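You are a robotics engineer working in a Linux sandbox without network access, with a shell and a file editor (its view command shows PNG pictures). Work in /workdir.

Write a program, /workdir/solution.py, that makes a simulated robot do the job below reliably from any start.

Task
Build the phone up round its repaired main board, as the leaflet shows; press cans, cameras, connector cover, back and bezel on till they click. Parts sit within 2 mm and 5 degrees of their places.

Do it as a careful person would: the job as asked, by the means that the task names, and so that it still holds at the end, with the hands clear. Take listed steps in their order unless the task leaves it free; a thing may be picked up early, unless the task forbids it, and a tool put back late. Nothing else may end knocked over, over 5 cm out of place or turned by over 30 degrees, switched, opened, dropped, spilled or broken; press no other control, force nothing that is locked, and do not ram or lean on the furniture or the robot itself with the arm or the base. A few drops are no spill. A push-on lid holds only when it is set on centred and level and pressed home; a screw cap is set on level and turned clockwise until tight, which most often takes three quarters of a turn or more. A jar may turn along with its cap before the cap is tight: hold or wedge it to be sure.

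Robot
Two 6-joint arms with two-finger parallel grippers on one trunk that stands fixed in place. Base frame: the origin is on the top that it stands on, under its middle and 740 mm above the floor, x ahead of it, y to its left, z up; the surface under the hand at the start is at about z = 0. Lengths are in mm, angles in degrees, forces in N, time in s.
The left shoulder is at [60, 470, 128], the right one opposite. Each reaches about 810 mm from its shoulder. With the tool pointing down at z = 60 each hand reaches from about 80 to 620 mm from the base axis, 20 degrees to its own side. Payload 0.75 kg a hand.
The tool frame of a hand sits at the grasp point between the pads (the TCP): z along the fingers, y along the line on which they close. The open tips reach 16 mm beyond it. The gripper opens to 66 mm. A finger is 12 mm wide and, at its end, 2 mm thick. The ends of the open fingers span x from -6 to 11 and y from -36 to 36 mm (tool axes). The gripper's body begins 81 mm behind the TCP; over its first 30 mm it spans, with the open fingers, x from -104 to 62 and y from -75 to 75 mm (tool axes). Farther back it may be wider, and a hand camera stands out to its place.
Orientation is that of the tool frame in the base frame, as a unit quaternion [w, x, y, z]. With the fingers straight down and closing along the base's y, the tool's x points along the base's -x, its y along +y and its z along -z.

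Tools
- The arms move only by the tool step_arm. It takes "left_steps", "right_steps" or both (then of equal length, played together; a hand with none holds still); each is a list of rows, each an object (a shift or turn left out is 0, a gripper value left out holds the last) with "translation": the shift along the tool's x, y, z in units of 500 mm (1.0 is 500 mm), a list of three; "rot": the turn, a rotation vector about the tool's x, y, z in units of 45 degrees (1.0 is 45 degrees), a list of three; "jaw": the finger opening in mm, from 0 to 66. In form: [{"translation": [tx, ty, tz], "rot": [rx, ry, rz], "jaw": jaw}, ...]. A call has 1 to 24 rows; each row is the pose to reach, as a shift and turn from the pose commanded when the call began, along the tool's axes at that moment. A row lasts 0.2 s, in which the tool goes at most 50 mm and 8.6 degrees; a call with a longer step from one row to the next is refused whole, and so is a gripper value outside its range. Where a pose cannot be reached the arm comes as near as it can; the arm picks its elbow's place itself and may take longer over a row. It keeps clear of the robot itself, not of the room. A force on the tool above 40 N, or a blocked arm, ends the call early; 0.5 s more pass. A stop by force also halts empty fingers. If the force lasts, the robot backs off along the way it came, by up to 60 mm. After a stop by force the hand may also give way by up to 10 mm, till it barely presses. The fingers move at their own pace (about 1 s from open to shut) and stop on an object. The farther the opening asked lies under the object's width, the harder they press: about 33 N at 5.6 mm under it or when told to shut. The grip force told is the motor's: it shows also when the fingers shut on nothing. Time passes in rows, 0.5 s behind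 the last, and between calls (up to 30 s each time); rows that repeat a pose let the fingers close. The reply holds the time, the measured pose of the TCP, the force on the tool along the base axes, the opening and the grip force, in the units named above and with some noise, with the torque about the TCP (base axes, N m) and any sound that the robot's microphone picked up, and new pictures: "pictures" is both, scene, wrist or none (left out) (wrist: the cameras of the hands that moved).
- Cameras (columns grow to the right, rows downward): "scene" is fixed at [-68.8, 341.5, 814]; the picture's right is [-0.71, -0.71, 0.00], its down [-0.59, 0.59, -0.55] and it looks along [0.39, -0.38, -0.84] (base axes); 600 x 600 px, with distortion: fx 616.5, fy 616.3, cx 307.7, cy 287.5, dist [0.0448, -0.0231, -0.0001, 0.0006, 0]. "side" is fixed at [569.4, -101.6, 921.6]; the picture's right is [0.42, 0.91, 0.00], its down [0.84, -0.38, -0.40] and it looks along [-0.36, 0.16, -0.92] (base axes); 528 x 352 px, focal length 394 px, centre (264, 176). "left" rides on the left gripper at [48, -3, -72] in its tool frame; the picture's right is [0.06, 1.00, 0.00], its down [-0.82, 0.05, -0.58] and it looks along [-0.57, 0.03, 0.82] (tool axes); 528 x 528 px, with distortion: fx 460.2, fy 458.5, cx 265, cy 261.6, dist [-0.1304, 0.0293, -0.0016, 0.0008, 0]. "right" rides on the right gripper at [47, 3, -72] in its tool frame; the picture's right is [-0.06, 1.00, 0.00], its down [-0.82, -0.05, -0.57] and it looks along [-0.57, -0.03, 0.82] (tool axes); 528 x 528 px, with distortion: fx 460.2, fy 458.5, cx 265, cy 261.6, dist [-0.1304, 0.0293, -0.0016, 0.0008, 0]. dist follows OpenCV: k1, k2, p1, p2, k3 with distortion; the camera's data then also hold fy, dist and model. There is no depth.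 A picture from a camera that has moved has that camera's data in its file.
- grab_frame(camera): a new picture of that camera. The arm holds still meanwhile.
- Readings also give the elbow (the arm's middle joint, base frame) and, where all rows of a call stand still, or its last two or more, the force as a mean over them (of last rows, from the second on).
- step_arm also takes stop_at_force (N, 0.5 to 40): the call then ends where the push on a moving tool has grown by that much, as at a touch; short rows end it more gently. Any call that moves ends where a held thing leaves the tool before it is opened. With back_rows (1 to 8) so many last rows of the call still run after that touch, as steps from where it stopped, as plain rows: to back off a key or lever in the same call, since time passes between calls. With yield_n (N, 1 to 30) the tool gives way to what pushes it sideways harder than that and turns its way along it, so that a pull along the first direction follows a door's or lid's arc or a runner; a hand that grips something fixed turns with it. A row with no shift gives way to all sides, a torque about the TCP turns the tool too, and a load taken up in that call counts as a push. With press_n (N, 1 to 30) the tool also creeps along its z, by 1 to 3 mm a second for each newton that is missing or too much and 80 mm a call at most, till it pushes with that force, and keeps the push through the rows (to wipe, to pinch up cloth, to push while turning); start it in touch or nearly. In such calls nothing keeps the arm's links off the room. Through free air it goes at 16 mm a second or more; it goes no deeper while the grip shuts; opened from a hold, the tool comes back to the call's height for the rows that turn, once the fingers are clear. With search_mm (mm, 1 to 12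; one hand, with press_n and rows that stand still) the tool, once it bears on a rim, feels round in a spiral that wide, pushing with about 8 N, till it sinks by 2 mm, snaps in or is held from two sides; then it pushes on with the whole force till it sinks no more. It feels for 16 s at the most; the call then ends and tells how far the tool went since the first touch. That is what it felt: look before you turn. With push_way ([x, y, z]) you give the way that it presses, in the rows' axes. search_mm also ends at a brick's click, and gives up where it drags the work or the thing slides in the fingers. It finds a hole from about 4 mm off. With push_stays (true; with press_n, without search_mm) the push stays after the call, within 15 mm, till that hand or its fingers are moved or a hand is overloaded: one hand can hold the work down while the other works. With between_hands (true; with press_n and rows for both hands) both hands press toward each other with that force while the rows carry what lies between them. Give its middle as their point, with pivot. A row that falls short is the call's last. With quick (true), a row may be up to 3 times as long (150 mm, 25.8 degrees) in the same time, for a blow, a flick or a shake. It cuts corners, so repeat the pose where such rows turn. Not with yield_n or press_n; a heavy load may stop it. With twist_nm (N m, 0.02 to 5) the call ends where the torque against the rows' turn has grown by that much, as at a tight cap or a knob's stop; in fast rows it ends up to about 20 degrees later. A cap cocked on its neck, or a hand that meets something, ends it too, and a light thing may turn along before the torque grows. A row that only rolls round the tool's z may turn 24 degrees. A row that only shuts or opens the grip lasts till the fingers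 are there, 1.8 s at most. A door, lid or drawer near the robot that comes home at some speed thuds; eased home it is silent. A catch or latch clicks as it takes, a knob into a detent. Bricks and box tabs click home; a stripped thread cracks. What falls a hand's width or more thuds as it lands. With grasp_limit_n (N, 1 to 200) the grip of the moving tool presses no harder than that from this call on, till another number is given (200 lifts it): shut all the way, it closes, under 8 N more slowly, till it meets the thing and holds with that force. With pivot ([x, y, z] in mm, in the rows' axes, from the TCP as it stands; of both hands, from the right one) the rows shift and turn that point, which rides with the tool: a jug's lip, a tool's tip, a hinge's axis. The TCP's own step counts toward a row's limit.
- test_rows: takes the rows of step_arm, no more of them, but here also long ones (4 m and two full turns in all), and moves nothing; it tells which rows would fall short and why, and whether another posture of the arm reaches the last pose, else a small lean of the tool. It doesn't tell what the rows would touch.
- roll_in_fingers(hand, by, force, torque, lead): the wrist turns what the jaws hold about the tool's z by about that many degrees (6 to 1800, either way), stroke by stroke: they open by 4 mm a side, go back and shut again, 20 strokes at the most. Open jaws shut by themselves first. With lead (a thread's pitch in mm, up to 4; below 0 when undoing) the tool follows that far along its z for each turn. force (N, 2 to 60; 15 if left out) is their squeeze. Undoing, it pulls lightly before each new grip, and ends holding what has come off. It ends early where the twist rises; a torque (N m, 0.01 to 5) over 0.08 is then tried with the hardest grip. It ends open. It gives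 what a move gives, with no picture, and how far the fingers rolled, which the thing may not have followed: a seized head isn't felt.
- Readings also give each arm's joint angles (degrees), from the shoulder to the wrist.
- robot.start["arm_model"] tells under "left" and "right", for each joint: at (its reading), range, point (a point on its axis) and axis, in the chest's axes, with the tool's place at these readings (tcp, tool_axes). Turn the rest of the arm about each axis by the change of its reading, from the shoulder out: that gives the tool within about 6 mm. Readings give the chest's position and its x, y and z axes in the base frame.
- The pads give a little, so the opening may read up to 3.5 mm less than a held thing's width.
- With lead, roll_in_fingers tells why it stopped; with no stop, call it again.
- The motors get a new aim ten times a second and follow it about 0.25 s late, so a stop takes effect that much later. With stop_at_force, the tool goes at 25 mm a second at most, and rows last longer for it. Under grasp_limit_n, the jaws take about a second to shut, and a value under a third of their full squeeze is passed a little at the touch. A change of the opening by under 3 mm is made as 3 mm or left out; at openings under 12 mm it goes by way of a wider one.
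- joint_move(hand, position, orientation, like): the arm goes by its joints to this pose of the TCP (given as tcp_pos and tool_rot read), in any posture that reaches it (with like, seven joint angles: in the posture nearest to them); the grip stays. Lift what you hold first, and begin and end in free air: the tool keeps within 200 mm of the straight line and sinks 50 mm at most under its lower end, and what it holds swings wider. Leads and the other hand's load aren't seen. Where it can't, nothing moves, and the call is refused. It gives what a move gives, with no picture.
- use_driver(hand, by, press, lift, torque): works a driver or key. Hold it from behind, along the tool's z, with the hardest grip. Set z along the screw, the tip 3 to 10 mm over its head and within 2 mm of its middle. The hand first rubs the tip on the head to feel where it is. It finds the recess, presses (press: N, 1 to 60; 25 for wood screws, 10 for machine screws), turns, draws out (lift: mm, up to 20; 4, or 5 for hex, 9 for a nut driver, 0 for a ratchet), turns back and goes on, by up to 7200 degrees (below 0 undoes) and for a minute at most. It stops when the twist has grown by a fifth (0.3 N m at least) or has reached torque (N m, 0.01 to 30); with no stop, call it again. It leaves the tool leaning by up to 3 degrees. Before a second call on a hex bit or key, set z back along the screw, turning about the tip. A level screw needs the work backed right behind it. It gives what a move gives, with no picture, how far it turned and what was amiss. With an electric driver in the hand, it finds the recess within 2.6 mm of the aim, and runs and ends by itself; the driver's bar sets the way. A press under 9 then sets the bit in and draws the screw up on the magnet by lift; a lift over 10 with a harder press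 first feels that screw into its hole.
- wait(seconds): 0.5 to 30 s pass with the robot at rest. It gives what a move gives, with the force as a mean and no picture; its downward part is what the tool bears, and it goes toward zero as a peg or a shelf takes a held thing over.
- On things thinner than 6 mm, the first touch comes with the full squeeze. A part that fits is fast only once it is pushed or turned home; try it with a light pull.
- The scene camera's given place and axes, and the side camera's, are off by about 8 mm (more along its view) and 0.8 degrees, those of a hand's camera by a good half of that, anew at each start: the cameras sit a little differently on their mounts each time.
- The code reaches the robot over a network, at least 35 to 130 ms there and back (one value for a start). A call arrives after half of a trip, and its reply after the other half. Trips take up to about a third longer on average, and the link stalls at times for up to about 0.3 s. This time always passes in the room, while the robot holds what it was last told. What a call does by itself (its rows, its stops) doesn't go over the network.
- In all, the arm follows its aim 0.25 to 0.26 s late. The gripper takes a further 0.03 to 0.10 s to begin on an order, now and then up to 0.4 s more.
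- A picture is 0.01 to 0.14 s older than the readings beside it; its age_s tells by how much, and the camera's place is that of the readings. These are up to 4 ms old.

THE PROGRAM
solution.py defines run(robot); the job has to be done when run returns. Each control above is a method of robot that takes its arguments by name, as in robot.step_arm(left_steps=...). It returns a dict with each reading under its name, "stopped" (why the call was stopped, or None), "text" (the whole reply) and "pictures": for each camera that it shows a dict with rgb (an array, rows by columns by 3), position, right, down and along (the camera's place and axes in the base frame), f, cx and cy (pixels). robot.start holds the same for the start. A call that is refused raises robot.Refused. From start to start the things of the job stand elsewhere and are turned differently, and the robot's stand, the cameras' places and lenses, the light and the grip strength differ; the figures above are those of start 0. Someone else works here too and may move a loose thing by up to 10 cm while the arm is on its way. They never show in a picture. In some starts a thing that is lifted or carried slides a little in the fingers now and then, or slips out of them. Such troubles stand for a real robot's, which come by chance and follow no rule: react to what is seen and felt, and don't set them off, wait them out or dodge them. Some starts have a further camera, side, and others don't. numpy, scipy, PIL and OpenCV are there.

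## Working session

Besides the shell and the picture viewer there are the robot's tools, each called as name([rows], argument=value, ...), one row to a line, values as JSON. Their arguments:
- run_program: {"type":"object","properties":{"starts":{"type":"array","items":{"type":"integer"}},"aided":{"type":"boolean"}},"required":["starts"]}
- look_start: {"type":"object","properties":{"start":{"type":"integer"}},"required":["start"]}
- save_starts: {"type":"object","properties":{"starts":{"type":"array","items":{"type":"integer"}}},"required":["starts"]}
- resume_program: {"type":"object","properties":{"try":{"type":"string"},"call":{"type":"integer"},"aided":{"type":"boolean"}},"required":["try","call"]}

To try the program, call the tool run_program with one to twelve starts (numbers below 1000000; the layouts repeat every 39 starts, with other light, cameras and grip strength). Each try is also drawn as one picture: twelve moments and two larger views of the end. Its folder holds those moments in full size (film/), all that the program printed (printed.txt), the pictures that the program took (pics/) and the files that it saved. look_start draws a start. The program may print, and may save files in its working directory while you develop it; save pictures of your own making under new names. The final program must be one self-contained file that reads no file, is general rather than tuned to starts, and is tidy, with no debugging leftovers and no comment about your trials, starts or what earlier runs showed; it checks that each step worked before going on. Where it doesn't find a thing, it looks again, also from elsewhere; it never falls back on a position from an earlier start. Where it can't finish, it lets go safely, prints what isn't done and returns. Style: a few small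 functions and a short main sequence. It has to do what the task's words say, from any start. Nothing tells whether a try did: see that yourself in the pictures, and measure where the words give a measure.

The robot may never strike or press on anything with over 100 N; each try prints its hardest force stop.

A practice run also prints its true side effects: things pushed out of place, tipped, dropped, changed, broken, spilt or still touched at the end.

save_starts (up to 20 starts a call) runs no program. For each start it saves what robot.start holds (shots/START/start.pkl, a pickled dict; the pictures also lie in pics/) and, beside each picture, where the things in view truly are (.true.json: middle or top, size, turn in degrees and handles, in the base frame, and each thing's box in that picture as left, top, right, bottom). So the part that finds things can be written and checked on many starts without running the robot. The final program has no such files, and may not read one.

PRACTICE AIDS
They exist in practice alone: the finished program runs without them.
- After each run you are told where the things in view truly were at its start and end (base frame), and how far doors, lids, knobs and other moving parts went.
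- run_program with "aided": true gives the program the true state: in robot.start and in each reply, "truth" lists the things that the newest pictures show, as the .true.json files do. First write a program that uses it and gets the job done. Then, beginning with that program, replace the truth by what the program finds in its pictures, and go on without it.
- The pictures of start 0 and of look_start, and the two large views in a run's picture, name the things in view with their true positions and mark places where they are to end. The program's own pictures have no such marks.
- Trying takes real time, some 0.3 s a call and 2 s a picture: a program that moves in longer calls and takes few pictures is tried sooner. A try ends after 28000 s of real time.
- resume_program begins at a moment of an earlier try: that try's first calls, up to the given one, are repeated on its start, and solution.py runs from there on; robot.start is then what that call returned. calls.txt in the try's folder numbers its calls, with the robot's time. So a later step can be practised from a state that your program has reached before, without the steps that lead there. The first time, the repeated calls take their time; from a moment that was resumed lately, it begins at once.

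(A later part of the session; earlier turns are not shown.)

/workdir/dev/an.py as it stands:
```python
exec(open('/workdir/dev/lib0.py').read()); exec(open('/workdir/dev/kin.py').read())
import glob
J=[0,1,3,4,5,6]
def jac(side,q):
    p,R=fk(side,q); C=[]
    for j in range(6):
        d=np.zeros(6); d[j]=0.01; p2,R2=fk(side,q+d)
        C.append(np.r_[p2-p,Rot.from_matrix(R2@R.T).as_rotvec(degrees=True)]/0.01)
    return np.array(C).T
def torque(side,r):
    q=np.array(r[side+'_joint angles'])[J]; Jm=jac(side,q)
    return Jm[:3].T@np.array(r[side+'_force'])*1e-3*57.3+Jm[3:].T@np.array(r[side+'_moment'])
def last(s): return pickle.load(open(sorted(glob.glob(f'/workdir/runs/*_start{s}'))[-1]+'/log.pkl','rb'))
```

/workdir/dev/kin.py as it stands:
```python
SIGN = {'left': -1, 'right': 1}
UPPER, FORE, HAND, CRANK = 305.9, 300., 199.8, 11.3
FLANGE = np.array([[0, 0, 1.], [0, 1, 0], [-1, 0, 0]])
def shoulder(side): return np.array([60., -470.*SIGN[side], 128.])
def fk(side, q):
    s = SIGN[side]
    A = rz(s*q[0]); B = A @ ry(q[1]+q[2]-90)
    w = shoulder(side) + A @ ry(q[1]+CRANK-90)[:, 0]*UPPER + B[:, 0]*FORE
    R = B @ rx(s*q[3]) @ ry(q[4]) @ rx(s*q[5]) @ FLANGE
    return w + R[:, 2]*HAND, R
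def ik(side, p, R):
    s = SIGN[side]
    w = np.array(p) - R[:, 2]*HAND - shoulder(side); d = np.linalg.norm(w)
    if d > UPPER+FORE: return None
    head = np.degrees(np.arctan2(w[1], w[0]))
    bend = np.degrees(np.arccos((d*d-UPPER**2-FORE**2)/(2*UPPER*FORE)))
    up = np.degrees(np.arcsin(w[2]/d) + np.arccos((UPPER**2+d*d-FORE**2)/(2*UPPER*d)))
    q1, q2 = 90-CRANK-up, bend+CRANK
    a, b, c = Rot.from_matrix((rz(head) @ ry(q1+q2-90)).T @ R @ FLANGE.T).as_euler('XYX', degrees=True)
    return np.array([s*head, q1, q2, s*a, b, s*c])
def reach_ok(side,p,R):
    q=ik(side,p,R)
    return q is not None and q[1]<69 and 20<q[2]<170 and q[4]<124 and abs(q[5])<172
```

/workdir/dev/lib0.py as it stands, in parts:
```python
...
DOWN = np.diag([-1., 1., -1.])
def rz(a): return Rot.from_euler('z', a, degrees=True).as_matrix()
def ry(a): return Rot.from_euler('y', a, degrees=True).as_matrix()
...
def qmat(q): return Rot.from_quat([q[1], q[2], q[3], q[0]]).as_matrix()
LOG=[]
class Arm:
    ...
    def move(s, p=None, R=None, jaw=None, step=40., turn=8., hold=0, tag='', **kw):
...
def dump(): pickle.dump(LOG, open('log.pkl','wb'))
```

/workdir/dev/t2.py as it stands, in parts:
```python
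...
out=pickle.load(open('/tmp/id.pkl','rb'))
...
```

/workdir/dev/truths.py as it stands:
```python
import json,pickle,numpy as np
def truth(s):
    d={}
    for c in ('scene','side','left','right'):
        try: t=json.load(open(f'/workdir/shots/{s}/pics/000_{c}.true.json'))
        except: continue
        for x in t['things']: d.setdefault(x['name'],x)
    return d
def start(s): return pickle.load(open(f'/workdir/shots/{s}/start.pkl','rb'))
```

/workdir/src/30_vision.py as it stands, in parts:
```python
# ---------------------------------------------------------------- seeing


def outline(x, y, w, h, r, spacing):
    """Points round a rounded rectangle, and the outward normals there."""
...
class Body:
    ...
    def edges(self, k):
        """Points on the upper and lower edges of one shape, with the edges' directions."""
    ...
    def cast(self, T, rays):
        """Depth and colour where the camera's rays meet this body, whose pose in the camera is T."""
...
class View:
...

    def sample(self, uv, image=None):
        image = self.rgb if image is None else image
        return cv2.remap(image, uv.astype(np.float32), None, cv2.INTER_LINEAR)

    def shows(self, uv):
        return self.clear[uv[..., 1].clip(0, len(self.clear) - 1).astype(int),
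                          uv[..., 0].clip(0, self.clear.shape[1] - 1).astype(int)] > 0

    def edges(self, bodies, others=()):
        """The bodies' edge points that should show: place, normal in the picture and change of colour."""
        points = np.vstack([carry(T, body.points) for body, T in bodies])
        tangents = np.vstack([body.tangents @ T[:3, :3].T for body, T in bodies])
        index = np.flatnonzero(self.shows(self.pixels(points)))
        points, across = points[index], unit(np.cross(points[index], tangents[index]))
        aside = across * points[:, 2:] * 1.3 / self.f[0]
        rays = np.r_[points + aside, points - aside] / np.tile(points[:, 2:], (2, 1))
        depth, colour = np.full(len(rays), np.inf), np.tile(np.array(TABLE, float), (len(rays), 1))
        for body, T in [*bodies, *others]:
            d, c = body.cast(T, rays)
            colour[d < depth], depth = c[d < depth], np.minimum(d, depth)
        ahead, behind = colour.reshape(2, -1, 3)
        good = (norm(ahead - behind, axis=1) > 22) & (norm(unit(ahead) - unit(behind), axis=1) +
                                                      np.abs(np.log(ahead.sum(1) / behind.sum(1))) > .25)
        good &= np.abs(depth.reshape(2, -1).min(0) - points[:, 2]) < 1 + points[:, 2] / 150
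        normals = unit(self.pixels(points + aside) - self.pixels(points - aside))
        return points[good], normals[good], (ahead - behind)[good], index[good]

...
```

View /workdir/dev/m.png

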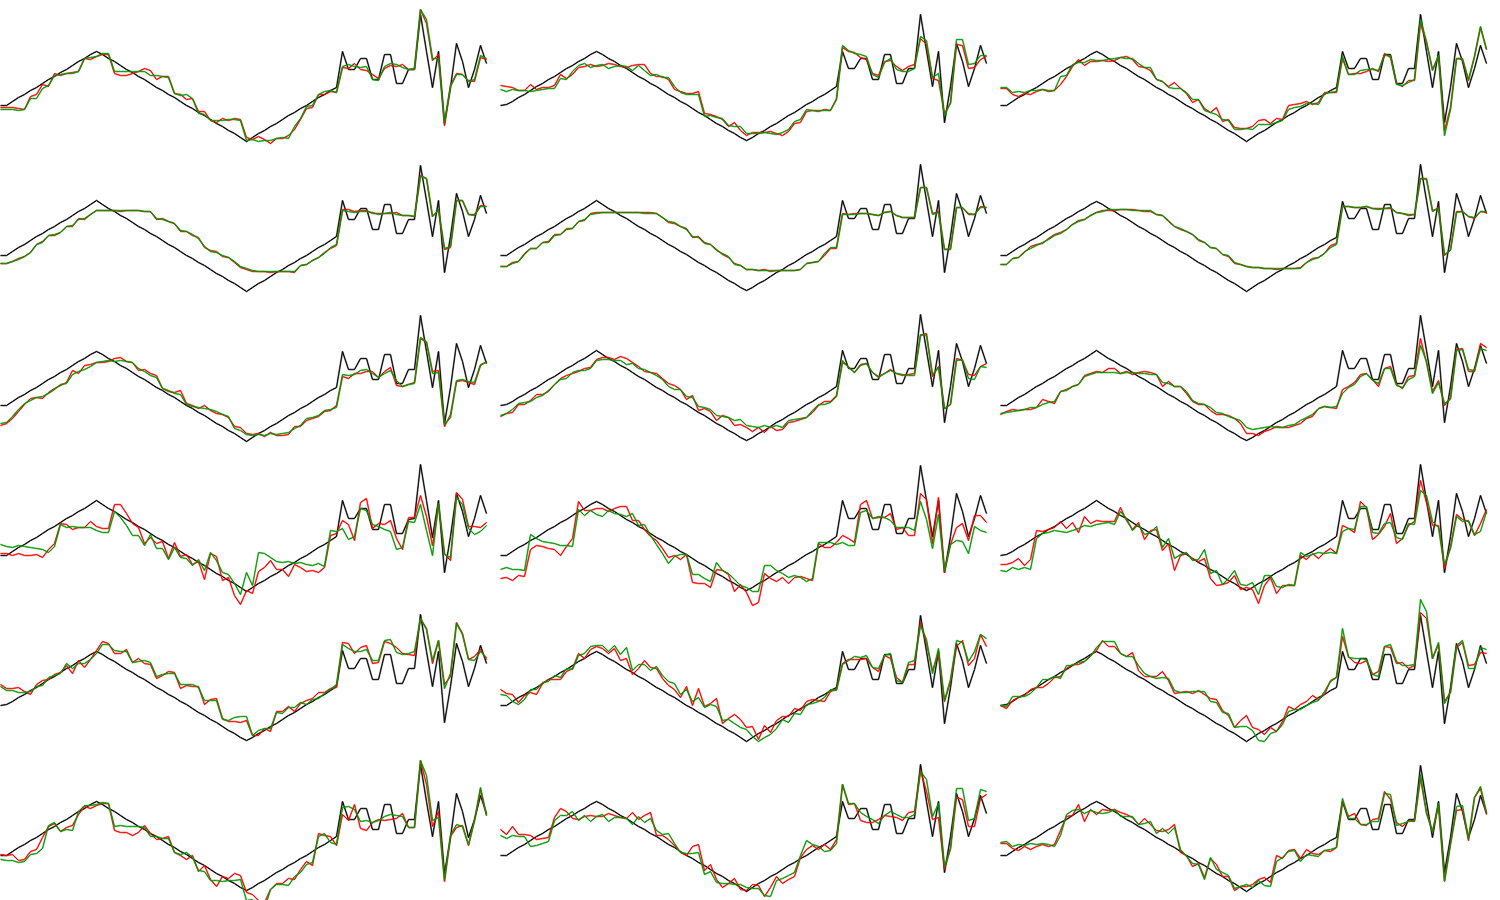

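```bash
cd /workdir; cat >> dev/t2.py <<'E'
    
R=out[1]
for k in range(1,len(R)):
    r,p=R[k],R[k-1]; 
    if k<24 or k>55: print(r['tag'][:3],round(r['t']-p['t'],1),'du',r['u']-p['u'],'dq',r['q']-p['q'],'dp',r['tool'][:3,3]-p['tool'][:3,3],'u-q',r['u']-r['q'],r['F'])
E
python3 dev/t2.py | tail -n +4
```

```text
sta 0.8 du [ 0. -0.  0.  0.  0.  0.] dq [ 0.    0.04  0.04  0.   -0.07 -0.  ] dp [ 0.   0.  -0.4] u-q [ 0.04  0.5   0.53 -0.03 -0.38  0.  ] [0.9, -2.3, 7.0]
sta 0.8 du [0.05 0.22 0.1  0.05 0.08 0.08] dq [ 0.01  0.11  0.16 -0.03 -0.01  0.02] dp [-0.6  0.8 -1.5] u-q [ 0.08  0.61  0.47  0.06 -0.28  0.06] [2.9, -3.2, 6.7]
sta 0.7 du [0.05 0.22 0.1  0.05 0.08 0.08] dq [-0.02  0.15  0.18  0.02  0.03 -0.14] dp [-0.8  1.1 -1.9] u-q [ 0.15  0.68  0.38  0.08 -0.24  0.27] [3.5, -2.2, 6.5]
sta 0.8 du [0.05 0.22 0.1  0.05 0.08 0.08] dq [-0.    0.17  0.19 -0.03 -0.1   0.01] dp [-0.5  0.8 -2. ] u-q [ 0.21  0.73  0.3   0.16 -0.06  0.35] [2.6, -1.6, 6.9]
sta 0.8 du [0.05 0.22 0.1  0.05 0.08 0.08] dq [ 0.18  0.25  0.18  0.   -0.07  0.17] dp [-1.6  0.1 -2.5] u-q [0.08 0.7  0.22 0.21 0.09 0.25] [2.6, -2.2, 5.5]
sta 0.7 du [0.05 0.22 0.1  0.05 0.08 0.08] dq [0.02 0.47 0.03 0.03 0.23 0.06] dp [-1.1  1.  -3.3] u-q [ 0.11  0.45  0.3   0.24 -0.06  0.27] [-1.4, 2.2, 2.1]
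sta 0.8 du [0.05 0.22 0.1  0.05 0.08 0.08] dq [ 0.14  0.18 -0.02 -0.05  0.09  0.27] dp [-0.9 -0.2 -1.1] u-q [ 0.01  0.49  0.41  0.33 -0.07  0.08] [0.7, -0.2, 4.8]
sta 0.8 du [0.05 0.22 0.1  0.05 0.08 0.08] dq [-0.02  0.39  0.17  0.11  0.01  0.23] dp [-1.1  1.1 -3.4] u-q [ 0.09  0.32  0.34  0.27  0.   -0.06] [-2.3, 2.4, 1.3]
sta 0.7 du [0.05 0.22 0.1  0.05 0.08 0.08] dq [ 0.17 -0.01  0.09  0.09  0.13  0.07] dp [-1.7 -0.1 -0.4] u-q [-0.03  0.55  0.35  0.23 -0.04 -0.05] [2.7, -2.7, 5.6]
sta 0.8 du [0.05 0.22 0.1  0.05 0.08 0.08] dq [-0.02  0.14  0.1   0.28  0.04 -0.17] dp [-1.1  0.3 -1.4] u-q [0.04 0.62 0.35 0.01 0.   0.2 ] [2.5, -2.8, 5.3]
sta 0.8 du [0.05 0.22 0.1  0.05 0.08 0.08] dq [ 0.03  0.37  0.08 -0.01  0.17  0.09] dp [-1.1  1.1 -2.8] u-q [ 0.06  0.47  0.37  0.07 -0.09  0.19] [0.0, 2.4, 2.1]
sta 0.7 du [0.05 0.22 0.1  0.05 0.08 0.08] dq [ 0.01  0.    0.33 -0.08 -0.19  0.05] dp [-0.8  1.2 -1.5] u-q [0.1  0.69 0.13 0.2  0.18 0.22] [3.7, -1.6, 6.3]
sta 0.8 du [0.05 0.22 0.1  0.05 0.08 0.08] dq [ 0.01  0.5  -0.08  0.04  0.3   0.25] dp [-0.9  0.8 -2.9] u-q [ 0.13  0.41  0.32  0.21 -0.04  0.05] [-0.8, 2.6, 0.7]
sta 0.8 du [0.05 0.22 0.1  0.05 0.08 0.08] dq [ 0.18 -0.04  0.2  -0.   -0.16  0.17] dp [-1.3 -0.2 -0.6] u-q [ 0.    0.67  0.22  0.26  0.2  -0.04] [3.2, -2.8, 5.4]
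sta 0.7 du [0.05 0.22 0.1  0.05 0.08 0.08] dq [-0.01  0.28  0.03  0.07  0.17 -0.05] dp [-0.8  0.8 -1.9] u-q [0.07 0.62 0.29 0.24 0.11 0.09] [1.2, 0.2, 2.2]
sta 0.8 du [0.05 0.22 0.1  0.05 0.08 0.08] dq [ 0.05  0.26  0.06 -0.06  0.2   0.08] dp [-1.   1.  -1.9] u-q [ 0.07  0.58  0.33  0.35 -0.    0.09] [0.9, 0.0, 3.7]
sta 0.8 du [-0.05 -0.22 -0.1  -0.05 -0.08 -0.08] dq [ 0.02  0.02  0.02 -0.03  0.22  0.03] dp [-0.6  0.7 -0.2] u-q [ 0.    0.34  0.21  0.33 -0.3  -0.02] [4.1, -4.9, 4.6]
sta 0.7 du [-0.05 -0.22 -0.1  -0.05 -0.08 -0.08] dq [ 0.01  0.01  0.03  0.   -0.04  0.01] dp [-0.1  0.  -0.2] u-q [-0.06  0.11  0.08  0.28 -0.34 -0.11] [0.4, 0.3, 1.2]
sta 0.8 du [-0.05 -0.22 -0.1  -0.05 -0.08 -0.08] dq [-0.27 -0.06  0.07  0.33 -0.23 -0.61] dp [0.9 0.1 0.1] u-q [ 0.16 -0.05 -0.09 -0.11 -0.19  0.42] [1.2, -4.1, 0.6]
sta 0.8 du [-0.05 -0.22 -0.1  -0.05 -0.08 -0.08] dq [-0.03 -0.01  0.02 -0.   -0.01 -0.03] dp [0.1 0.2 0. ] u-q [ 0.14 -0.25 -0.21 -0.16 -0.26  0.37] [-2.2, 2.6, -3.7]
sta 0.7 du [-0.05 -0.22 -0.1  -0.05 -0.08 -0.08] dq [ 0.01  0.05 -0.1  -0.13  0.09 -0.02] dp [0.4 0.  0.1] u-q [ 0.08 -0.53 -0.21 -0.08 -0.43  0.31] [0.5, -0.8, -2.7]
sta 0.8 du [-0.05 -0.22 -0.1  -0.05 -0.08 -0.08] dq [ 0.03 -0.02 -0.02 -0.14 -0.28 -0.05] dp [ 0.9 -0.7  0.2] u-q [ 0.01 -0.72 -0.29  0.02 -0.23  0.28] [2.9, -3.0, -1.9]
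sta 0.8 du [-0.05 -0.22 -0.1  -0.05 -0.08 -0.08] dq [ 0.03  0.04 -0.24 -0.05  0.09  0.06] dp [ 0.7 -0.9  0.8] u-q [-0.07 -0.98 -0.15  0.02 -0.4   0.15] [-4.2, 4.3, -6.8]
sta 0.8 du [0.05 0.22 0.1  0.05 0.08 0.08] dq [-0.02  0.2   0.14  0.03  0.02 -0.19] dp [-0.7  0.9 -2. ] u-q [ 0.07  0.51  0.5  -0.04  0.02  0.18] [-0.5, -0.4, 2.8]
edg 1.1 du [0.5 2.2 1.  0.5 0.8 0.8] dq [0.34 2.17 0.79 0.18 1.01 0.69] dp [ -9.2   6.9 -17.9] u-q [ 0.23  0.54  0.71  0.27 -0.19  0.29] [2.4, -0.8, 3.0]
cre 3.8 du [-0.25 -1.1  -0.5  -0.25 -0.4  -0.4 ] dq [-0.01 -0.   -0.07 -0.05 -0.04 -0.14] dp [ 0.5 -0.3  0.3] u-q [-0.01 -0.56  0.28  0.07 -0.56  0.03] [2.3, -4.4, -0.7]
cre 3.8 du [ 0.  0.  0. -0.  0.  0.] dq [ 0.07 -0.12  0.15 -0.22 -0.21  0.35] dp [0.1 0.2 0.1] u-q [-0.08 -0.44  0.12  0.3  -0.35 -0.32] [2.5, -2.5, -0.7]
cre 3.7 du [0.15 0.66 0.3  0.15 0.24 0.24] dq [-0.08  0.09 -0.01  0.53  0.13 -0.52] dp [-1.1 -0.3 -0.5] u-q [ 0.15  0.13  0.43 -0.08 -0.23  0.45] [1.0, -0.8, 1.4]
cre 3.8 du [0. 0. 0. 0. 0. 0.] dq [-0.03  0.01  0.05  0.05  0.04 -0.05] dp [-0.3  0.4 -0.3] u-q [ 0.18  0.12  0.38 -0.13 -0.28  0.5 ] [0.4, 0.1, 0.4]
cre 3.8 du [-0.3  -1.32 -0.6  -0.3  -0.48 -0.48] dq [-0.04 -0.21  0.01 -0.42 -0.4   0.18] dp [ 2.2 -0.3  1.3] u-q [-0.08 -0.99 -0.23 -0.01 -0.36 -0.16] [-0.4, -2.3, -5.2]
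cre 3.8 du [0. 0. 0. 0. 0. 0.] dq [-0.06 -0.02 -0.15  0.08  0.02  0.06] dp [ 0.7 -0.6  0.8] u-q [-0.02 -0.97 -0.08 -0.09 -0.38 -0.22] [0.8, -3.1, -3.9]
cre 3.7 du [0.35 1.54 0.7  0.35 0.56 0.56] dq [ 0.14  0.01  0.14 -0.01  0.46 -0.  ] dp [-2.3  1.4 -0.7] u-q [ 0.19  0.56  0.48  0.27 -0.28  0.34] [1.7, 0.1, 2.5]
cre 3.8 du [0. 0. 0. 0. 0. 0.] dq [ 0.03  0.02  0.12  0.05 -0.04  0.  ] dp [-0.7  0.3 -0.7] u-q [ 0.15  0.54  0.36  0.22 -0.24  0.34] [0.3, 1.4, 2.5]
cre 3.8 du [-0.4  -1.76 -0.8  -0.4  -0.64 -0.64] dq [-0.01  0.04 -0.49 -0.25 -0.08  0.03] dp [ 2.7 -2.1  1.9] u-q [-0.24 -1.26  0.05  0.07 -0.8  -0.33] [0.1, -1.1, -5.3]
cre 3.8 du [ 0.  0.  0. -0.  0.  0.] dq [ 0.02 -0.16 -0.04 -0.15 -0.12  0.1 ] dp [ 0.8 -0.5  1.2] u-q [-0.26 -1.1   0.09  0.22 -0.67 -0.43] [1.1, -2.5, -5.6]
cre 3.7 du [0.2  0.88 0.4  0.2  0.32 0.32] dq [-0.06 -0.04  0.06  0.43 -0.04 -0.3 ] dp [-0.8 -0.4  0. ] u-q [ 0.   -0.19  0.43 -0.02 -0.32  0.18] [2.2, -1.0, -0.2]
cre 3.8 du [0. 0. 0. 0. 0. 0.] dq [ 0.   -0.05  0.07  0.   -0.02  0.  ] dp [-0.2  0.2  0. ] u-q [-0.   -0.14  0.36 -0.02 -0.3   0.18] [1.8, -1.0, -0.8]
pul 1.0 du [0.75 3.3  1.5  0.75 1.2  1.2 ] dq [0.83 2.54 1.2  0.31 0.83 1.49] dp [-13.9   7.5 -21.1] u-q [-0.08  0.62  0.66  0.43  0.07 -0.11] [2.0, -1.5, 3.1]
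pul 1.0 du [-0.5 -2.2 -1.  -0.5 -0.8 -0.8] dq [-0.19 -0.19 -0.09 -0.28 -0.24 -0.54] dp [ 2.7 -0.1  1.5] u-q [-0.39 -1.39 -0.25  0.21 -0.49 -0.37] [-1.1, 1.0, -7.6]
pul 1.0 du [-0.5 -2.2 -1.  -0.5 -0.8 -0.8] dq [-0.52 -2.33 -0.82 -0.4  -0.78 -0.94] dp [10.7 -6.2 18.2] u-q [-0.37 -1.25 -0.43  0.11 -0.51 -0.22] [-0.8, 0.7, -7.4]
pul 0.9 du [0.5 2.2 1.  0.5 0.8 0.8] dq [0.08 0.35 0.03 0.57 0.53 0.34] dp [-3.3  0.6 -2.4] u-q [ 0.05  0.59  0.53  0.05 -0.24  0.23] [1.0, 0.4, 3.3]
pul 1.2 du [-1.  -4.4 -2.  -1.  -1.6 -1.6] dq [-0.98 -2.34 -1.55 -0.68 -0.99 -1.57] dp [16.6 -7.  22.6] u-q [ 0.03 -1.46  0.09 -0.27 -0.85  0.2 ] [-0.3, 0.7, -6.5]
pul 1.0 du [0.5 2.2 1.  0.5 0.8 0.8] dq [ 0.55  0.11  0.31 -0.09  0.18  1.  ] dp [-4.3 -0.1 -2.3] u-q [-0.02  0.62  0.78  0.32 -0.24 -0.01] [2.3, -1.4, 4.5]
pul 1.0 du [0.6  2.64 1.2  0.6  0.96 0.96] dq [0.17 2.84 0.92 0.93 1.2  0.21] dp [-11.5   8.  -22.8] u-q [ 0.41  0.42  1.05 -0.01 -0.48  0.74] [2.0, -1.6, 4.5]
pul 0.9 du [-0.25 -1.1  -0.5  -0.25 -0.4  -0.4 ] dq [-0.01  0.01  0.03 -0.09 -0.25  0.04] dp [ 0.7 -0.3 -0.2] u-q [ 0.17 -0.69  0.52 -0.17 -0.63  0.3 ] [2.3, -2.5, -1.8]
pul 1.0 du [-0.35 -1.54 -0.7  -0.35 -0.56 -0.56] dq [-0.08 -0.84 -0.06 -0.37 -0.58 -0.44] dp [ 3.5 -1.7  5.6] u-q [-0.09 -1.39 -0.12 -0.15 -0.61  0.19] [-0.4, 0.6, -5.8]
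pul 1.0 du [0.25 1.1  0.5  0.25 0.4  0.4 ] dq [-0.02 -0.01 -0.05 -0.01  0.06  0.55] dp [0.2 0.  0.3] u-q [ 0.18 -0.28  0.43  0.11 -0.27  0.04] [1.9, 0.2, -1.3]
pul 0.9 du [0.33 1.43 0.65 0.33 0.52 0.52] dq [ 0.34  0.53  0.52 -0.01  0.17  0.69] dp [-4.6  2.3 -5.7] u-q [ 0.17  0.63  0.55  0.45  0.08 -0.13] [2.4, -1.1, 4.4]
pul 1.0 du [-0.25 -1.1  -0.5  -0.25 -0.4  -0.4 ] dq [-0.02 -0.04  0.12  0.08 -0.23 -0.58] dp [ 0.  -0.1 -0.3] u-q [-0.06 -0.44 -0.07  0.12 -0.09  0.05] [5.0, -6.6, -0.5]
```

```bash
cd /workdir; cat > dev/e6.py <<'E'
def run(robot):
    L = Arm(robot,'left')
    L.move([300,120,150],DOWN,hold=1)
    L.move([300,120,70],rz(-60)@ry(-5)@DOWN,hold=1)
    robot.wait(seconds=25)
    def call(tag,rows,**kw):
        r=robot.step_arm(left_steps=[dict(translation=list(np.array(t[:3])/500),rot=list(np.array(t[3:])/45)) for t in rows],**kw); LOG.append(dict(tag=tag,r=r))
    Z=np.zeros(6); e=np.eye(6)
    for k in range(8): call('zero1',[Z])
    for k in range(8): call('zero8',[Z]*8)
    for k in range(10): call('oab.1',[e[0]*.1,Z,Z,Z])
    for k in range(10): call('oab.5',[e[0]*.5,Z,Z,Z])
    for k in range(10): call('oabz2',[e[2]*2,Z,Z,Z])
    for k in range(8): call('zero8',[Z]*8)
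    for k in range(10): call('oabr',[e[5]*.1,Z,Z,Z])
    for k in range(20): call('st.1',[e[2]*.1]*3)
    for k in range(20): call('st-.1',[-e[2]*.1]*3)
    for k in range(8): LOG.append(dict(tag='wait',r=robot.wait(seconds=1)))
    for k in range(10): call('quick',[e[0]*.5,Z,Z,Z],quick=True)
    for k in range(10): call('stop',[e[0]*.5,Z,Z,Z],stop_at_force=30)
    dump()
E
cat dev/lib0.py dev/kin.py dev/e6.py > solution.py
```

```text
(no output)
```

run_program(starts=[1], aided=true)

```text
start 1: the program ran to its end; ended at 210 s after 135 calls; force stops 0; side effects: none; picture: runs/013_start1/film.png
truly, at the start (base frame, mm): repaired main board middle [245.0, 223.0, 16.0], turned -103.0 degrees; phone earpiece middle [344.0, 116.0, 15.0], turned -103.0 degrees; coin motor middle [227.0, 145.0, 15.0], turned -103.0 degrees; loudspeaker box middle [416.0, 190.0, 16.0], turned -103.0 degrees; small charging board middle [401.0, 121.0, 15.0], turned -103.0 degrees; flat phone battery middle [242.0, -165.0, 15.0], turned -102.0 degrees; charging coil plate middle [320.0, -182.0, 13.0], turned -102.0 degrees; sim card carrier middle [406.0, -188.0, 15.0], turned -102.0 degrees; large shield can middle [310.0, 218.0, 14.0], turned -103.0 degrees; small shield can middle [300.0, 174.0, 14.0], turned -103.0 degrees; connector cover middle [290.0, 128.0, 14.0], turned -103.0 degrees; large camera middle [364.0, 206.0, 15.0], turned -103.0 degrees; small camera middle [354.0, 163.0, 15.0], turned -103.0 degrees; teal phone back middle [271.0, -269.0, 14.0], turned -102.0 degrees; camera bezel middle [396.0, -259.0, 14.0], turned -102.0 degrees; open phone frame middle [308.0, 0.0, 27.0], turned -90.0 degrees
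truly, at the end (base frame, mm): repaired main board middle [245.0, 223.0, 16.0], turned -103.0 degrees; phone earpiece middle [344.0, 116.0, 15.0], turned -103.0 degrees; coin motor middle [227.0, 145.0, 15.0], turned -103.0 degrees; loudspeaker box middle [416.0, 190.0, 16.0], turned -103.0 degrees; small charging board middle [401.0, 121.0, 15.0], turned -103.0 degrees; flat phone battery middle [242.0, -165.0, 15.0], turned -102.0 degrees; charging coil plate middle [320.0, -182.0, 13.0], turned -102.0 degrees; sim card carrier middle [406.0, -188.0, 15.0], turned -102.0 degrees; large shield can middle [310.0, 218.0, 14.0], turned -103.0 degrees; small shield can middle [300.0, 174.0, 14.0], turned -103.0 degrees; connector cover middle [290.0, 128.0, 14.0], turned -103.0 degrees; large camera middle [364.0, 206.0, 15.0], turned -103.0 degrees; small camera middle [354.0, 163.0, 15.0], turned -103.0 degrees; teal phone back middle [271.0, -269.0, 14.0], turned -102.0 degrees; camera bezel middle [396.0, -259.0, 14.0], turned -102.0 degrees; small parts board middle [320.0, 170.0, 7.0], turned -103.0 degrees
```

```bash
cd /workdir; python3 - <<'E'
exec(open('dev/an.py').read())
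np.set_printoptions(precision=2,suppress=True,linewidth=200)
L=[l for l in last(1) if l['tag']]; r0=L[0]['r']; q0=ik('left',r0['left_tcp_pos'],qmat(r0['left_tool_rot']))
for l in L:
    r=l['r']; q=ik('left',r['left_tcp_pos'],qmat(r['left_tool_rot']))
    print(l['tag'],' '.join('%d'%round(x*100) for x in q-q0),'|',' '.join('%d'%round(x*10) for x in np.array(r['left_tcp_pos'])-r0['left_tcp_pos']),'|',' '.join('%d'%round(x*10) for x in r.get('left_mean force',r['left_force'])))
E
```

```text
zero1 0 0 0 0 0 0 | 0 0 0 | -14 14 16
zero1 0 1 1 0 -2 0 | 0 0 -1 | -14 19 15
zero1 -1 -1 3 0 -2 -1 | 0 1 -1 | -15 15 16
zero1 -1 0 4 0 -4 -1 | 0 1 -2 | -17 16 16
zero1 -1 0 4 0 -4 -1 | 0 1 -2 | -14 16 15
zero1 -1 1 5 0 -6 -1 | 0 1 -3 | -13 14 13
zero1 -1 1 5 0 -6 -1 | 0 1 -3 | -12 13 19
zero1 -1 2 6 0 -8 -1 | 0 1 -4 | -13 17 12
zero8 -3 9 -3 6 5 0 | 0 1 -5 | -12 15 14
zero8 -5 13 3 6 -5 -2 | 1 2 -11 | -14 14 14
zero8 -5 14 4 6 -7 -2 | 1 2 -12 | -12 14 12
zero8 -6 13 7 6 -9 -3 | 1 3 -13 | -11 14 10
zero8 -6 14 8 6 -11 -3 | 1 3 -14 | -13 13 11
zero8 -6 15 8 6 -13 -3 | 1 3 -15 | -10 14 13
zero8 -6 16 9 6 -14 -3 | 1 3 -16 | -9 12 8
zero8 -6 16 9 6 -14 -3 | 1 3 -16 | -11 12 8
oab.1 -6 16 9 6 -14 -3 | 1 3 -16 | -7 10 12
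oab.1 -5 16 12 6 -17 -2 | 0 3 -17 | -6 10 7
oab.1 -5 18 8 6 -15 -2 | 1 2 -17 | -22 38 -2
oab.1 -4 17 10 6 -16 -1 | 0 2 -17 | 8 2 9
oab.1 -4 16 14 6 -19 -1 | -1 3 -18 | 7 0 1
oab.1 -4 16 14 6 -19 -1 | -1 3 -18 | -2 4 5
oab.1 2 17 12 6 -18 -11 | -4 0 -18 | 4 5 7
oab.1 2 17 12 6 -18 -11 | -4 0 -18 | -22 36 -1
oab.1 3 17 9 6 -16 -10 | -4 -1 -17 | -22 30 -2
oab.1 3 18 10 6 -18 -10 | -4 -1 -18 | 9 -17 14
oab.5 3 18 10 6 -18 -10 | -4 -1 -18 | -24 35 0
oab.5 4 18 12 6 -20 -9 | -5 -1 -19 | 10 -13 14
oab.5 4 19 13 6 -22 -9 | -5 -1 -20 | -16 20 14
oab.5 4 21 10 6 -20 -9 | -4 -2 -20 | -21 21 6
oab.5 3 21 13 6 -23 -10 | -4 -1 -21 | 10 -20 18
oab.5 3 19 17 6 -26 -10 | -5 0 -22 | 10 -15 15
oab.5 5 27 6 -1 -7 -5 | -5 1 -23 | 6 -17 12
oab.5 4 31 7 0 -12 -6 | -4 1 -26 | 7 -8 8
oab.5 4 31 7 0 -12 -6 | -4 1 -26 | 6 -10 11
oab.5 3 30 10 0 -15 -7 | -4 2 -27 | 2 -12 9
oabz2 2 25 21 6 -35 -11 | -4 0 -28 | 21 -20 20
oabz2 2 24 25 6 -38 -11 | -5 1 -29 | 16 -17 14
oabz2 2 24 26 6 -40 -11 | -5 1 -30 | -21 37 -16
oabz2 4 26 21 6 -37 -9 | -5 -1 -29 | -26 39 -14
oabz2 3 26 19 6 -35 -10 | -4 -1 -28 | -28 30 -10
oabz2 4 28 17 6 -34 -9 | -4 -2 -28 | -17 33 2
oabz2 4 28 14 6 -32 -9 | -4 -3 -27 | -22 35 0
oabz2 4 31 10 6 -30 -9 | -3 -4 -27 | -29 36 -10
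oabz2 3 31 8 6 -28 -10 | -2 -4 -26 | -26 25 0
oabz2 2 32 6 6 -28 -11 | -1 -4 -26 | -25 27 1
zero8 3 29 11 6 -29 -10 | -3 -3 -26 | -21 24 -1
zero8 2 29 10 6 -29 -11 | -2 -3 -26 | -19 20 3
zero8 1 30 9 6 -28 -12 | -1 -3 -26 | -15 19 3
zero8 1 30 9 6 -28 -12 | -1 -3 -26 | -16 16 2
zero8 0 32 8 6 -30 -13 | 0 -3 -27 | -14 14 1
zero8 0 32 8 6 -30 -13 | 0 -3 -27 | -10 13 4
zero8 0 32 8 6 -30 -13 | 0 -3 -27 | -9 11 5
zero8 -1 34 7 6 -31 -15 | 1 -3 -28 | -8 11 3
oabr -2 33 10 7 -32 -15 | 1 -2 -28 | 3 -5 -2
oabr -1 32 12 6 -34 -14 | 0 -2 -29 | 5 -11 2
oabr 1 40 0 0 -14 -9 | 0 -1 -29 | 7 -5 -2
oabr 0 38 2 -1 -14 6 | 0 0 -29 | 2 -8 -2
oabr 0 38 2 -1 -14 6 | 0 0 -29 | -22 24 -10
oabr -1 39 1 -1 -14 5 | 1 0 -29 | -20 18 -7
oabr 0 38 2 -1 -14 6 | 0 0 -29 | 11 -10 2
oabr 0 38 2 0 -15 -10 | 0 0 -29 | 8 -12 2
oabr 1 38 4 0 -17 -9 | -1 0 -30 | 8 -7 -5
oabr 2 36 8 0 -18 -8 | -2 1 -30 | 9 -6 3
st.1 2 36 8 0 -18 -8 | -2 1 -30 | 6 -5 -2
st.1 3 35 9 0 -18 -7 | -3 1 -30 | 4 -5 -1
st.1 2 34 12 0 -21 -8 | -3 2 -31 | 28 -41 24
st.1 2 35 13 0 -23 -8 | -3 2 -32 | 20 -26 6
st.1 1 40 5 6 -9 -12 | -4 2 -32 | 18 -22 11
st.1 1 41 6 6 -11 -12 | -4 2 -33 | 13 -17 4
st.1 2 40 8 6 -11 -11 | -5 2 -33 | -7 15 0
st.1 2 40 8 6 -11 -11 | -5 2 -33 | 0 5 16
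st.1 3 41 6 5 -11 -10 | -5 1 -33 | -6 17 1
st.1 5 35 15 -1 -25 -5 | -5 1 -33 | -7 16 -1
st.1 6 36 12 -1 -22 -4 | -5 0 -32 | -6 15 0
st.1 5 38 11 0 -23 -5 | -4 0 -33 | 1 -1 11
st.1 5 38 11 0 -23 -5 | -4 0 -33 | -2 -4 12
st.1 5 39 12 0 -25 -5 | -4 0 -34 | -3 9 10
st.1 5 40 10 -1 -24 -4 | -4 -1 -34 | -6 10 14
st.1 5 40 10 -1 -24 -4 | -4 -1 -34 | -6 3 13
st.1 7 40 13 -6 -38 0 | -2 -3 -35 | 25 -32 31
st.1 5 45 9 0 -28 -5 | -3 -2 -37 | 32 -40 35
st.1 4 44 12 0 -31 -6 | -3 -1 -38 | 19 -34 21
st.1 5 43 17 0 -34 -5 | -4 0 -39 | 16 -28 16
st-.1 4 42 20 0 -36 -6 | -4 1 -40 | 13 -27 19
st-.1 3 42 23 0 -38 -7 | -4 2 -41 | -6 3 12
st-.1 2 43 21 0 -38 -8 | -3 2 -41 | -7 4 10
st-.1 2 43 21 0 -38 -8 | -3 2 -41 | -7 8 12
st-.1 2 43 22 0 -40 -8 | -3 2 -42 | -6 6 12
st-.1 1 44 21 0 -39 -9 | -2 2 -42 | -6 8 8
st-.1 1 43 25 0 -42 -9 | -3 3 -43 | 21 -29 20
st-.1 3 43 24 0 -42 -7 | -4 2 -43 | -10 16 -1
st-.1 2 44 23 0 -41 -8 | -3 2 -43 | -12 22 -4
st-.1 3 46 21 0 -41 -7 | -3 1 -43 | -11 19 -7
st-.1 3 43 24 0 -42 -7 | -4 2 -43 | 20 -28 4
st-.1 3 43 24 0 -42 -7 | -4 2 -43 | -11 16 -6
st-.1 4 45 22 0 -41 -6 | -4 1 -43 | -14 28 -6
st-.1 4 44 21 0 -39 -6 | -4 1 -42 | -12 20 -4
st-.1 5 44 18 0 -37 -5 | -4 0 -41 | -19 38 -24
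st-.1 4 46 14 0 -34 -6 | -3 -1 -40 | -22 32 -22
st-.1 4 45 13 0 -32 -6 | -3 -1 -39 | -20 25 -17
st-.1 3 45 11 0 -30 -7 | -2 -1 -38 | -19 24 -17
st-.1 3 48 7 0 -29 -7 | -1 -2 -38 | -17 18 -13
st-.1 3 47 6 0 -27 -7 | -1 -2 -37 | -12 13 -17
wait 2 45 8 0 -28 -8 | -1 -1 -37 | -5 4 -13
wait 1 44 11 0 -29 -9 | -1 0 -37 | 5 -13 -9
wait 0 43 13 0 -29 -10 | -1 1 -37 | 9 -13 -10
wait 2 42 14 0 -30 -9 | -2 1 -37 | 7 -10 -7
wait -2 46 7 6 -17 -15 | -2 2 -37 | 5 -12 -9
wait -2 45 9 6 -17 -15 | -2 3 -37 | 3 -12 -7
wait -2 44 8 6 -16 -15 | -2 3 -36 | 6 -10 -6
wait -3 42 10 6 -16 -16 | -2 4 -36 | 4 -7 -7
quick -3 42 10 6 -16 -16 | -2 4 -36 | 1 -7 -8
quick -3 42 10 6 -16 -16 | -2 4 -36 | 3 -10 -9
quick -3 43 16 6 -23 -16 | -3 5 -39 | 6 -6 -7
quick -2 42 18 6 -23 -15 | -4 5 -39 | 19 -26 -1
quick -1 41 19 6 -24 -14 | -5 5 -39 | -8 14 -11
quick 0 41 16 6 -21 -13 | -5 4 -38 | -9 16 -10
quick -1 41 19 6 -24 -14 | -5 5 -39 | 32 -36 16
quick 0 39 24 6 -27 -13 | -6 6 -40 | 26 -33 16
quick 1 39 26 6 -29 -12 | -7 6 -41 | 9 -14 9
quick 1 39 26 6 -29 -12 | -7 6 -41 | 1 1 4
stop 1 41 22 6 -26 -12 | -6 5 -40 | -24 35 -6
stop 1 42 19 6 -25 -11 | -6 4 -40 | 1 8 1
stop 2 42 16 6 -23 -11 | -6 3 -39 | -14 17 -12
stop 2 42 16 6 -21 -11 | -6 3 -38 | -11 17 -16
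stop 3 43 13 5 -20 -10 | -6 2 -38 | -5 15 -10
stop 4 44 11 5 -18 -9 | -6 1 -37 | -6 15 -12
stop 4 44 11 5 -18 -9 | -6 1 -37 | -5 2 5
stop 3 45 9 5 -17 -10 | -5 1 -37 | -6 4 -1
stop 3 45 9 5 -17 -10 | -5 1 -37 | -4 6 0
stop 1 45 7 6 -15 -11 | -4 1 -36 | -15 18 -13
```

```bash
cd /workdir
cat > src/00_head.py <<'E'
"""Builds the phone up part by part, with the hand cameras guiding every pick and every placing."""
from dataclasses import dataclass

import cv2
import numpy as np
from numpy.linalg import inv, norm, solve
from scipy.linalg import block_diag
from scipy.spatial.transform import Rotation


class Trouble(Exception):
    """A step did not work."""


E
cat > src/10_geom.py <<'E'
# ---------------------------------------------------------------- geometry (mm, degrees)


def turn(axis, degrees):
    return cv2.Rodrigues(np.radians(degrees) * np.eye(3)["xyz".index(axis)])[0]


def pose(xyz=(0, 0, 0), rot=np.eye(3)):
    T = np.eye(4)
    T[:3, :3], T[:3, 3] = rot, xyz
    return T


def flat(x=0, y=0, z=0, yaw=0):
    return pose((x, y, z), turn("z", yaw))


def twist(v):
    """The pose of a shift and a rotation vector."""
    return pose(v[:3], cv2.Rodrigues(np.radians(v[3:]))[0])


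def untwist(T):
    return np.r_[T[:3, 3], Rotation.from_matrix(T[:3, :3]).as_rotvec(degrees=True)]


def adjoint(T):
    """Turns a small twist of frame T into the same twist in T's parent."""
    A = block_diag(T[:3, :3], T[:3, :3])
    A[:3, 3:] = np.radians(np.cross(T[:3, 3], T[:3, :3].T).T)
    return A


def carry(T, points):
    return np.asarray(points) @ T[:3, :3].T + T[:3, 3]


def unit(v):
    return v / (norm(v, axis=-1, keepdims=True) + 1e-9)


def yaw_of(T):
    return np.degrees(np.arctan2(T[1, 0], T[0, 0]))


def tilt_of(T):
    return np.degrees(np.arccos(min(T[2, 2], 1)))


class World:
    """A tree of frames, with a Kalman filter over the errors of all their poses."""

    def __init__(self):
        self.parent, self.nominal, self.error, self.slot = {}, {}, {}, {}
        self.cov = np.zeros((0, 0))

    def put(self, name, parent, T, spread):
        if name not in self.slot:
            self.slot[name] = slice(len(self.cov), len(self.cov) + 6)
            self.cov = np.pad(self.cov, (0, 6))
        self.parent[name], self.nominal[name], self.error[name] = parent, T, np.eye(4)
        self.cov[self.slot[name]] = self.cov[:, self.slot[name]] = 0
        self.loosen(name, spread)

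    def loosen(self, name, spread):
        self.cov[self.slot[name], self.slot[name]] += np.diag(np.square(spread))

    def chain(self, name):
        """Each frame from the root down to this one, with its pose in the base frame."""
        if name is None:
            return [(None, np.eye(4))]
        above = self.chain(self.parent[name])
        return above + [(name, above[-1][1] @ self.nominal[name] @ self.error[name])]

    def at(self, name, within=None):
        return inv(self.chain(within)[-1][1]) @ self.chain(name)[-1][1]

    def lever(self, name, within):
        """How the errors of all frames twist one frame as seen from another."""
        H, back = np.zeros((6, len(self.cov))), inv(self.at(name))
        for end, sign in (name, 1), (within, -1):
            for frame, T in self.chain(end)[1:]:
                H[:, self.slot[frame]] += sign * adjoint(back @ T)
        return H

    def doubt(self, name, within):
        H = self.lever(name, within)
        return H @ self.cov @ H.T + 1e-6 * np.eye(6)

    def correct(self, name, within, move, information):
        """Take in a measurement; move is the best twist of the frame, given it and the prior."""
        H, prior = self.lever(name, within), self.doubt(name, within)
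        gain = self.cov @ H.T @ inv(prior)
        self.cov -= gain @ (prior - inv(inv(prior) + information)) @ gain.T
        self.cov = (self.cov + self.cov.T) / 2
        for frame, slot in self.slot.items():
            self.error[frame] = self.error[frame] @ twist(gain[slot] @ move)


E
python3 - <<'E'
s=open('/workdir/src/30_vision.py').read()
a=s.index('    def edges(self, bodies, others=())')
new='''    def edges(self, bodies):
        """For each named body its edge points that should show, their sideways steps and changes of colour."""
        owner = np.concatenate([np.full(len(body.points), k) for k, (body, _) in enumerate(bodies.values())])
        points = np.vstack([carry(T, body.points) for body, T in bodies.values()])
        tangents = np.vstack([body.tangents @ T[:3, :3].T for body, T in bodies.values()])
        shown = self.shows(self.pixels(points))
        owner, points, aside = owner[shown], points[shown], self.aside(points[shown], tangents[shown])
        rays = np.r_[points + 1.3 * aside, points - 1.3 * aside] / np.tile(points[:, 2:], (2, 1))
        depth, colour = np.full(len(rays), np.inf), np.tile(np.array(TABLE, float), (len(rays), 1))
        for body, T in bodies.values():
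            d, c = body.cast(T, rays)
            colour[d < depth], depth = c[d < depth], np.minimum(d, depth)
        ahead, behind = colour.reshape(2, -1, 3)
        contrast = norm(unit(ahead) - unit(behind), axis=1) + np.abs(np.log(ahead.sum(1) / behind.sum(1)))
        good = (norm(ahead - behind, axis=1) > 22) & (contrast > .25)
        good &= np.abs(depth.reshape(2, -1).min(0) - points[:, 2]) < 1 + points[:, 2] / 150
        return {name: Edges(self, T, *(x[good & (owner == k)] for x in (points, aside, ahead - behind)))
                for k, (name, (_, T)) in enumerate(bodies.items())}

    def aside(self, points, tangents):
        """A step of one pixel across each edge."""
        return unit(np.cross(points, tangents)) * points[:, 2:] / self.f[0]


class Edges:
    """Edge points of one thing, in its own frame, to be matched to a picture."""

    def __init__(self, view, T, points, aside, change):
        self.view, self.change = view, change
        self.points, self.aside = carry(inv(T), points), aside @ T[:3, :3]

    def project(self, T):
        """Places and normals in the picture, and how a twist of pose T shifts each edge along its normal."""
        def pixels(P):
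            return self.view.pixels(carry(P, self.points))
        uv = pixels(T)
        normals = unit(self.view.pixels(carry(T, self.points + self.aside)) - uv)
        return uv, normals, np.stack([((pixels(T @ twist(e / 100)) - uv) * normals).sum(1) * 100
                                      for e in np.eye(6)], 1)

    def offsets(self, uv, normals, reach):
        """How far along its normal each edge truly lies, and a weight for that."""
        line = uv[:, None] + np.arange(-reach - 1, reach + 1.1, .5)[:, None] * normals[:, None]
        value = (self.view.sample(line) * unit(self.change)[:, None]).sum(2)
        slope = (value[:, 2:] - value[:, :-2]) * self.view.shows(line[:, 1:-1])
        steps = np.arange(-reach, reach + .1, .5)
        before, middle, after = slope[:, :-2], slope[:, 1:-1], slope[:, 2:]
        peaks = np.where((middle > before) & (middle >= after) & (before * after != 0), middle, 0)
        best = (np.sqrt(peaks.clip(0)) * np.exp(-(steps / reach) ** 2 / 2)).argmax(1)
        a, b, c, peak = (x[np.arange(len(uv)), best] for x in (before, middle, after, peaks))
        fine = .25 * (a - c) / np.minimum(a - 2 * b + c, -1e-6)
        return steps[best] + fine.clip(-.3, .3), ((peak - 2) / 6).clip(0, 1)

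    def scores(self, T, moves, blur):
        """For each twist of pose T, how well the colours on both sides of the edges match."""
        some = np.linspace(0, len(self.points) - 1, min(len(self.points), 150)).astype(int)
        points, aside, change = self.points[some], self.aside[some] * blur, self.change[some]
        turned = T[:3, :3] @ Rotation.from_rotvec(moves[:, 3:], degrees=True).as_matrix()
        uv = self.view.pixels(np.float32(np.r_[points + aside, points - aside]) @ np.float32(turned).mT
                              + np.float32(carry(T, moves[:, None, :3])))
        ahead, behind = np.split(self.view.sample(uv, blur / 2), 2, axis=1)
        along = ((ahead - behind) * unit(change)).sum(2)
        across = norm(ahead - behind - along[..., None] * unit(change), axis=2)
        seen = np.logical_and(*np.split(self.view.shows(uv), 2, axis=1))
        return (np.tanh(2 * (along - across * (along > 0)) / norm(change, axis=1).clip(40)) * seen).mean(1)

    def search(self, T, doubt):
        """Coarse to fine, the twists of pose T that are worth refining."""
        random, J = np.random.default_rng(0), self.project(T)[2]
        scatter = np.sqrt(((J @ doubt) * J).sum(1).mean())
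        if scatter < 1.2:
            return []

        def draw(cov, count):
            return random.normal(size=(count, 6)) @ np.linalg.cholesky(cov).T
        blur = np.clip(scatter / 3, 1.5, 7)
        moves = 1.3 * draw(doubt, int(np.clip(30 * scatter ** 2, 200, 3000)))
        for _ in range(2 if scatter < 4 else 5):
            odds = self.scores(T, moves, blur) - .002 * ((moves @ inv(doubt)) * moves).sum(1)
            best = moves[np.argsort(-odds)[:16]]
            near = inv(inv(doubt) + 6 * J.T @ J / len(J) / blur ** 2)
            moves, blur = np.r_[best, np.repeat(best, 20, 0) + draw(near, 320)], max(1.5, blur * .7)
        return best[[0, 3, 9]]

    def align(self, T, doubt, move, reaches):
        """Refine a twist of pose T by least squares. Gives it, the share of edges met, and their information."""
        prior = inv(doubt)
        for reach in reaches:
            uv, normals, J = self.project(T @ twist(move))
            (offset, weight), step = self.offsets(uv, normals, reach), np.zeros(6)
            noise = EDGE_NOISE ** 2 * max(1, len(uv) / 150)
            for _ in range(4):
                miss = offset - J @ step
                w = weight / (1 + (4 * miss / reach) ** 2) ** 2 / noise
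                information = J.T @ (J * w[:, None])
                step = solve(information + prior, J.T @ (w * offset) - prior @ move)
            move = move + step
        met = (weight > .1) * np.exp(-(miss / 1.2) ** 2)
        return move, met.sum() / max(self.view.shows(uv).sum(), .6 * len(uv)), information

    def fit(self, T, doubt):
        if len(self.points) < 12:
            return np.zeros(6), np.nan, np.zeros((6, 6))
        fits = [self.align(T, doubt, move, (4, 3, 2)) for move in (np.zeros(6), *self.search(T, doubt))]
        best = max(fits, key=lambda fit: fit[1] - .002 * fit[0] @ solve(doubt, fit[0]))
        return self.align(T, doubt, best[0], (2, 2))


'''
s=s[:a]+new
s=s.replace('''    def sample(self, uv, image=None):
        image = self.rgb if image is None else image
''','''    def sample(self, uv, blur=0):
        image = cv2.GaussianBlur(self.rgb, (0, 0), blur) if blur else self.rgb
''').replace("# ---------------------------------------------------------------- seeing\n","# ---------------------------------------------------------------- seeing\n\nEDGE_NOISE = 1.2\n")
open('/workdir/src/30_vision_old.txt','w').write(open('/workdir/src/30_vision.py').read())
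open('/workdir/src/30_vision.py','w').write(s)
E
mv src/30_vision_old.txt dev/vision_old.py
cat > src/40_kin.py <<'E'


# ---------------------------------------------------------------- the arms

UPPER_ARM, FOREARM, HAND, CRANK = 305.9, 300, 199.8, 11.3
SIGN = {"left": -1, "right": 1}
FLANGE = turn("y", 90)
DOWN = turn("y", 180)
LOWEST, HIGHEST = np.array([-170, -60, 21, -170, 8, -170]), np.array([170, 68, 165, 170, 123, 170])
BAND = np.array([.17, .95, .4, .2, .3, .27])  # how far each joint's friction lets it trail its aim
SAG = np.array([0, .4, -.1, 0, .4, 0])
OFFSETS = [(.2, .2, 1.2), (.2, .7, .2), (.2, 1.5, .2), (3, .2, .2), (.2, 2.5, .2), (.2, .2, 3)]


def links(side, q):
    s = SIGN[side]
    return [pose((60, -470 * s, 128), turn("z", s * q[0])), pose(rot=turn("y", q[1] + CRANK - 90)),
            pose((UPPER_ARM, 0, 0), turn("y", q[2] - CRANK)), pose((FOREARM, 0, 0), turn("x", s * q[3])),
            pose(rot=turn("y", q[4])), pose((HAND, 0, 0), turn("x", s * q[5]) @ FLANGE)]


def forward(side, q):
    return np.linalg.multi_dot(links(side, q))


def backward(side, T):
    """The joint angles for a pose of the tool."""
    s = SIGN[side]
    wrist = carry(T, (0, 0, -HAND)) - (60, -470 * s, 128)
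    span = min(norm(wrist), UPPER_ARM + FOREARM - .01)
    heading, bend, up = np.degrees([
        np.arctan2(wrist[1], wrist[0]),
        np.arccos((span ** 2 - UPPER_ARM ** 2 - FOREARM ** 2) / (2 * UPPER_ARM * FOREARM)),
        np.arcsin(unit(wrist)[2]) + np.arccos((UPPER_ARM ** 2 + span ** 2 - FOREARM ** 2) / (2 * UPPER_ARM * span))])
    hand = (turn("z", heading) @ turn("y", bend - up)).T @ T[:3, :3] @ FLANGE.T
    a, b, c = Rotation.from_matrix(hand).as_euler("XYX", degrees=True)
    return np.array([s * heading, 90 - CRANK - up, bend + CRANK, s * a, b, s * c])


E
python3 - <<'E'
import sys; sys.path.insert(0,'/workdir/dev')
for f in ('00_head','10_geom','30_vision','35_models','40_kin'): exec(open(f'/workdir/src/{f}.py').read())
from truths import start
np.set_printoptions(precision=2,suppress=True,linewidth=200)
E=[];C=[];S=[]
for s in range(39):
    r=start(s); C.append(r['chest position']); S.append(np.r_[r['left_tcp_pos'],r['right_tcp_pos']])
    for side in SIGN:
        q=np.array(r[side+'_joint angles'])[[0,1,3,4,5,6]]; T=forward(side,q); E.append(np.r_[T[:3,3]-r[side+'_tcp_pos'],backward(side,T)-q])
print(np.abs(E).max(0),np.min(C,0),np.max(C,0),np.min(S,0),np.max(S,0)); print(r.keys())
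E
```

```text
[0.59 0.83 0.92 0.   0.   0.   0.   0.   0.  ] [ -0.2  -0.2 127.8] [  0.2   0.2 128.2] [ 269.6  150.6  230.   279.4 -470.   204.4] [397.2 427.8 344.4 396.3  -5.3 279.6]
dict_keys(['stopped', 'text', 'clock', 'left_tcp_pos', 'left_tool_rot', 'left_force', 'left_moment', 'left_opening', 'left_gripper_force', 'left_joint angles', 'left_elbow', 'right_tcp_pos', 'right_tool_rot', 'right_force', 'right_moment', 'right_opening', 'right_gripper_force', 'right_joint angles', 'right_elbow', 'chest position', 'chest axes', 'pictures', 'arm_model'])
```

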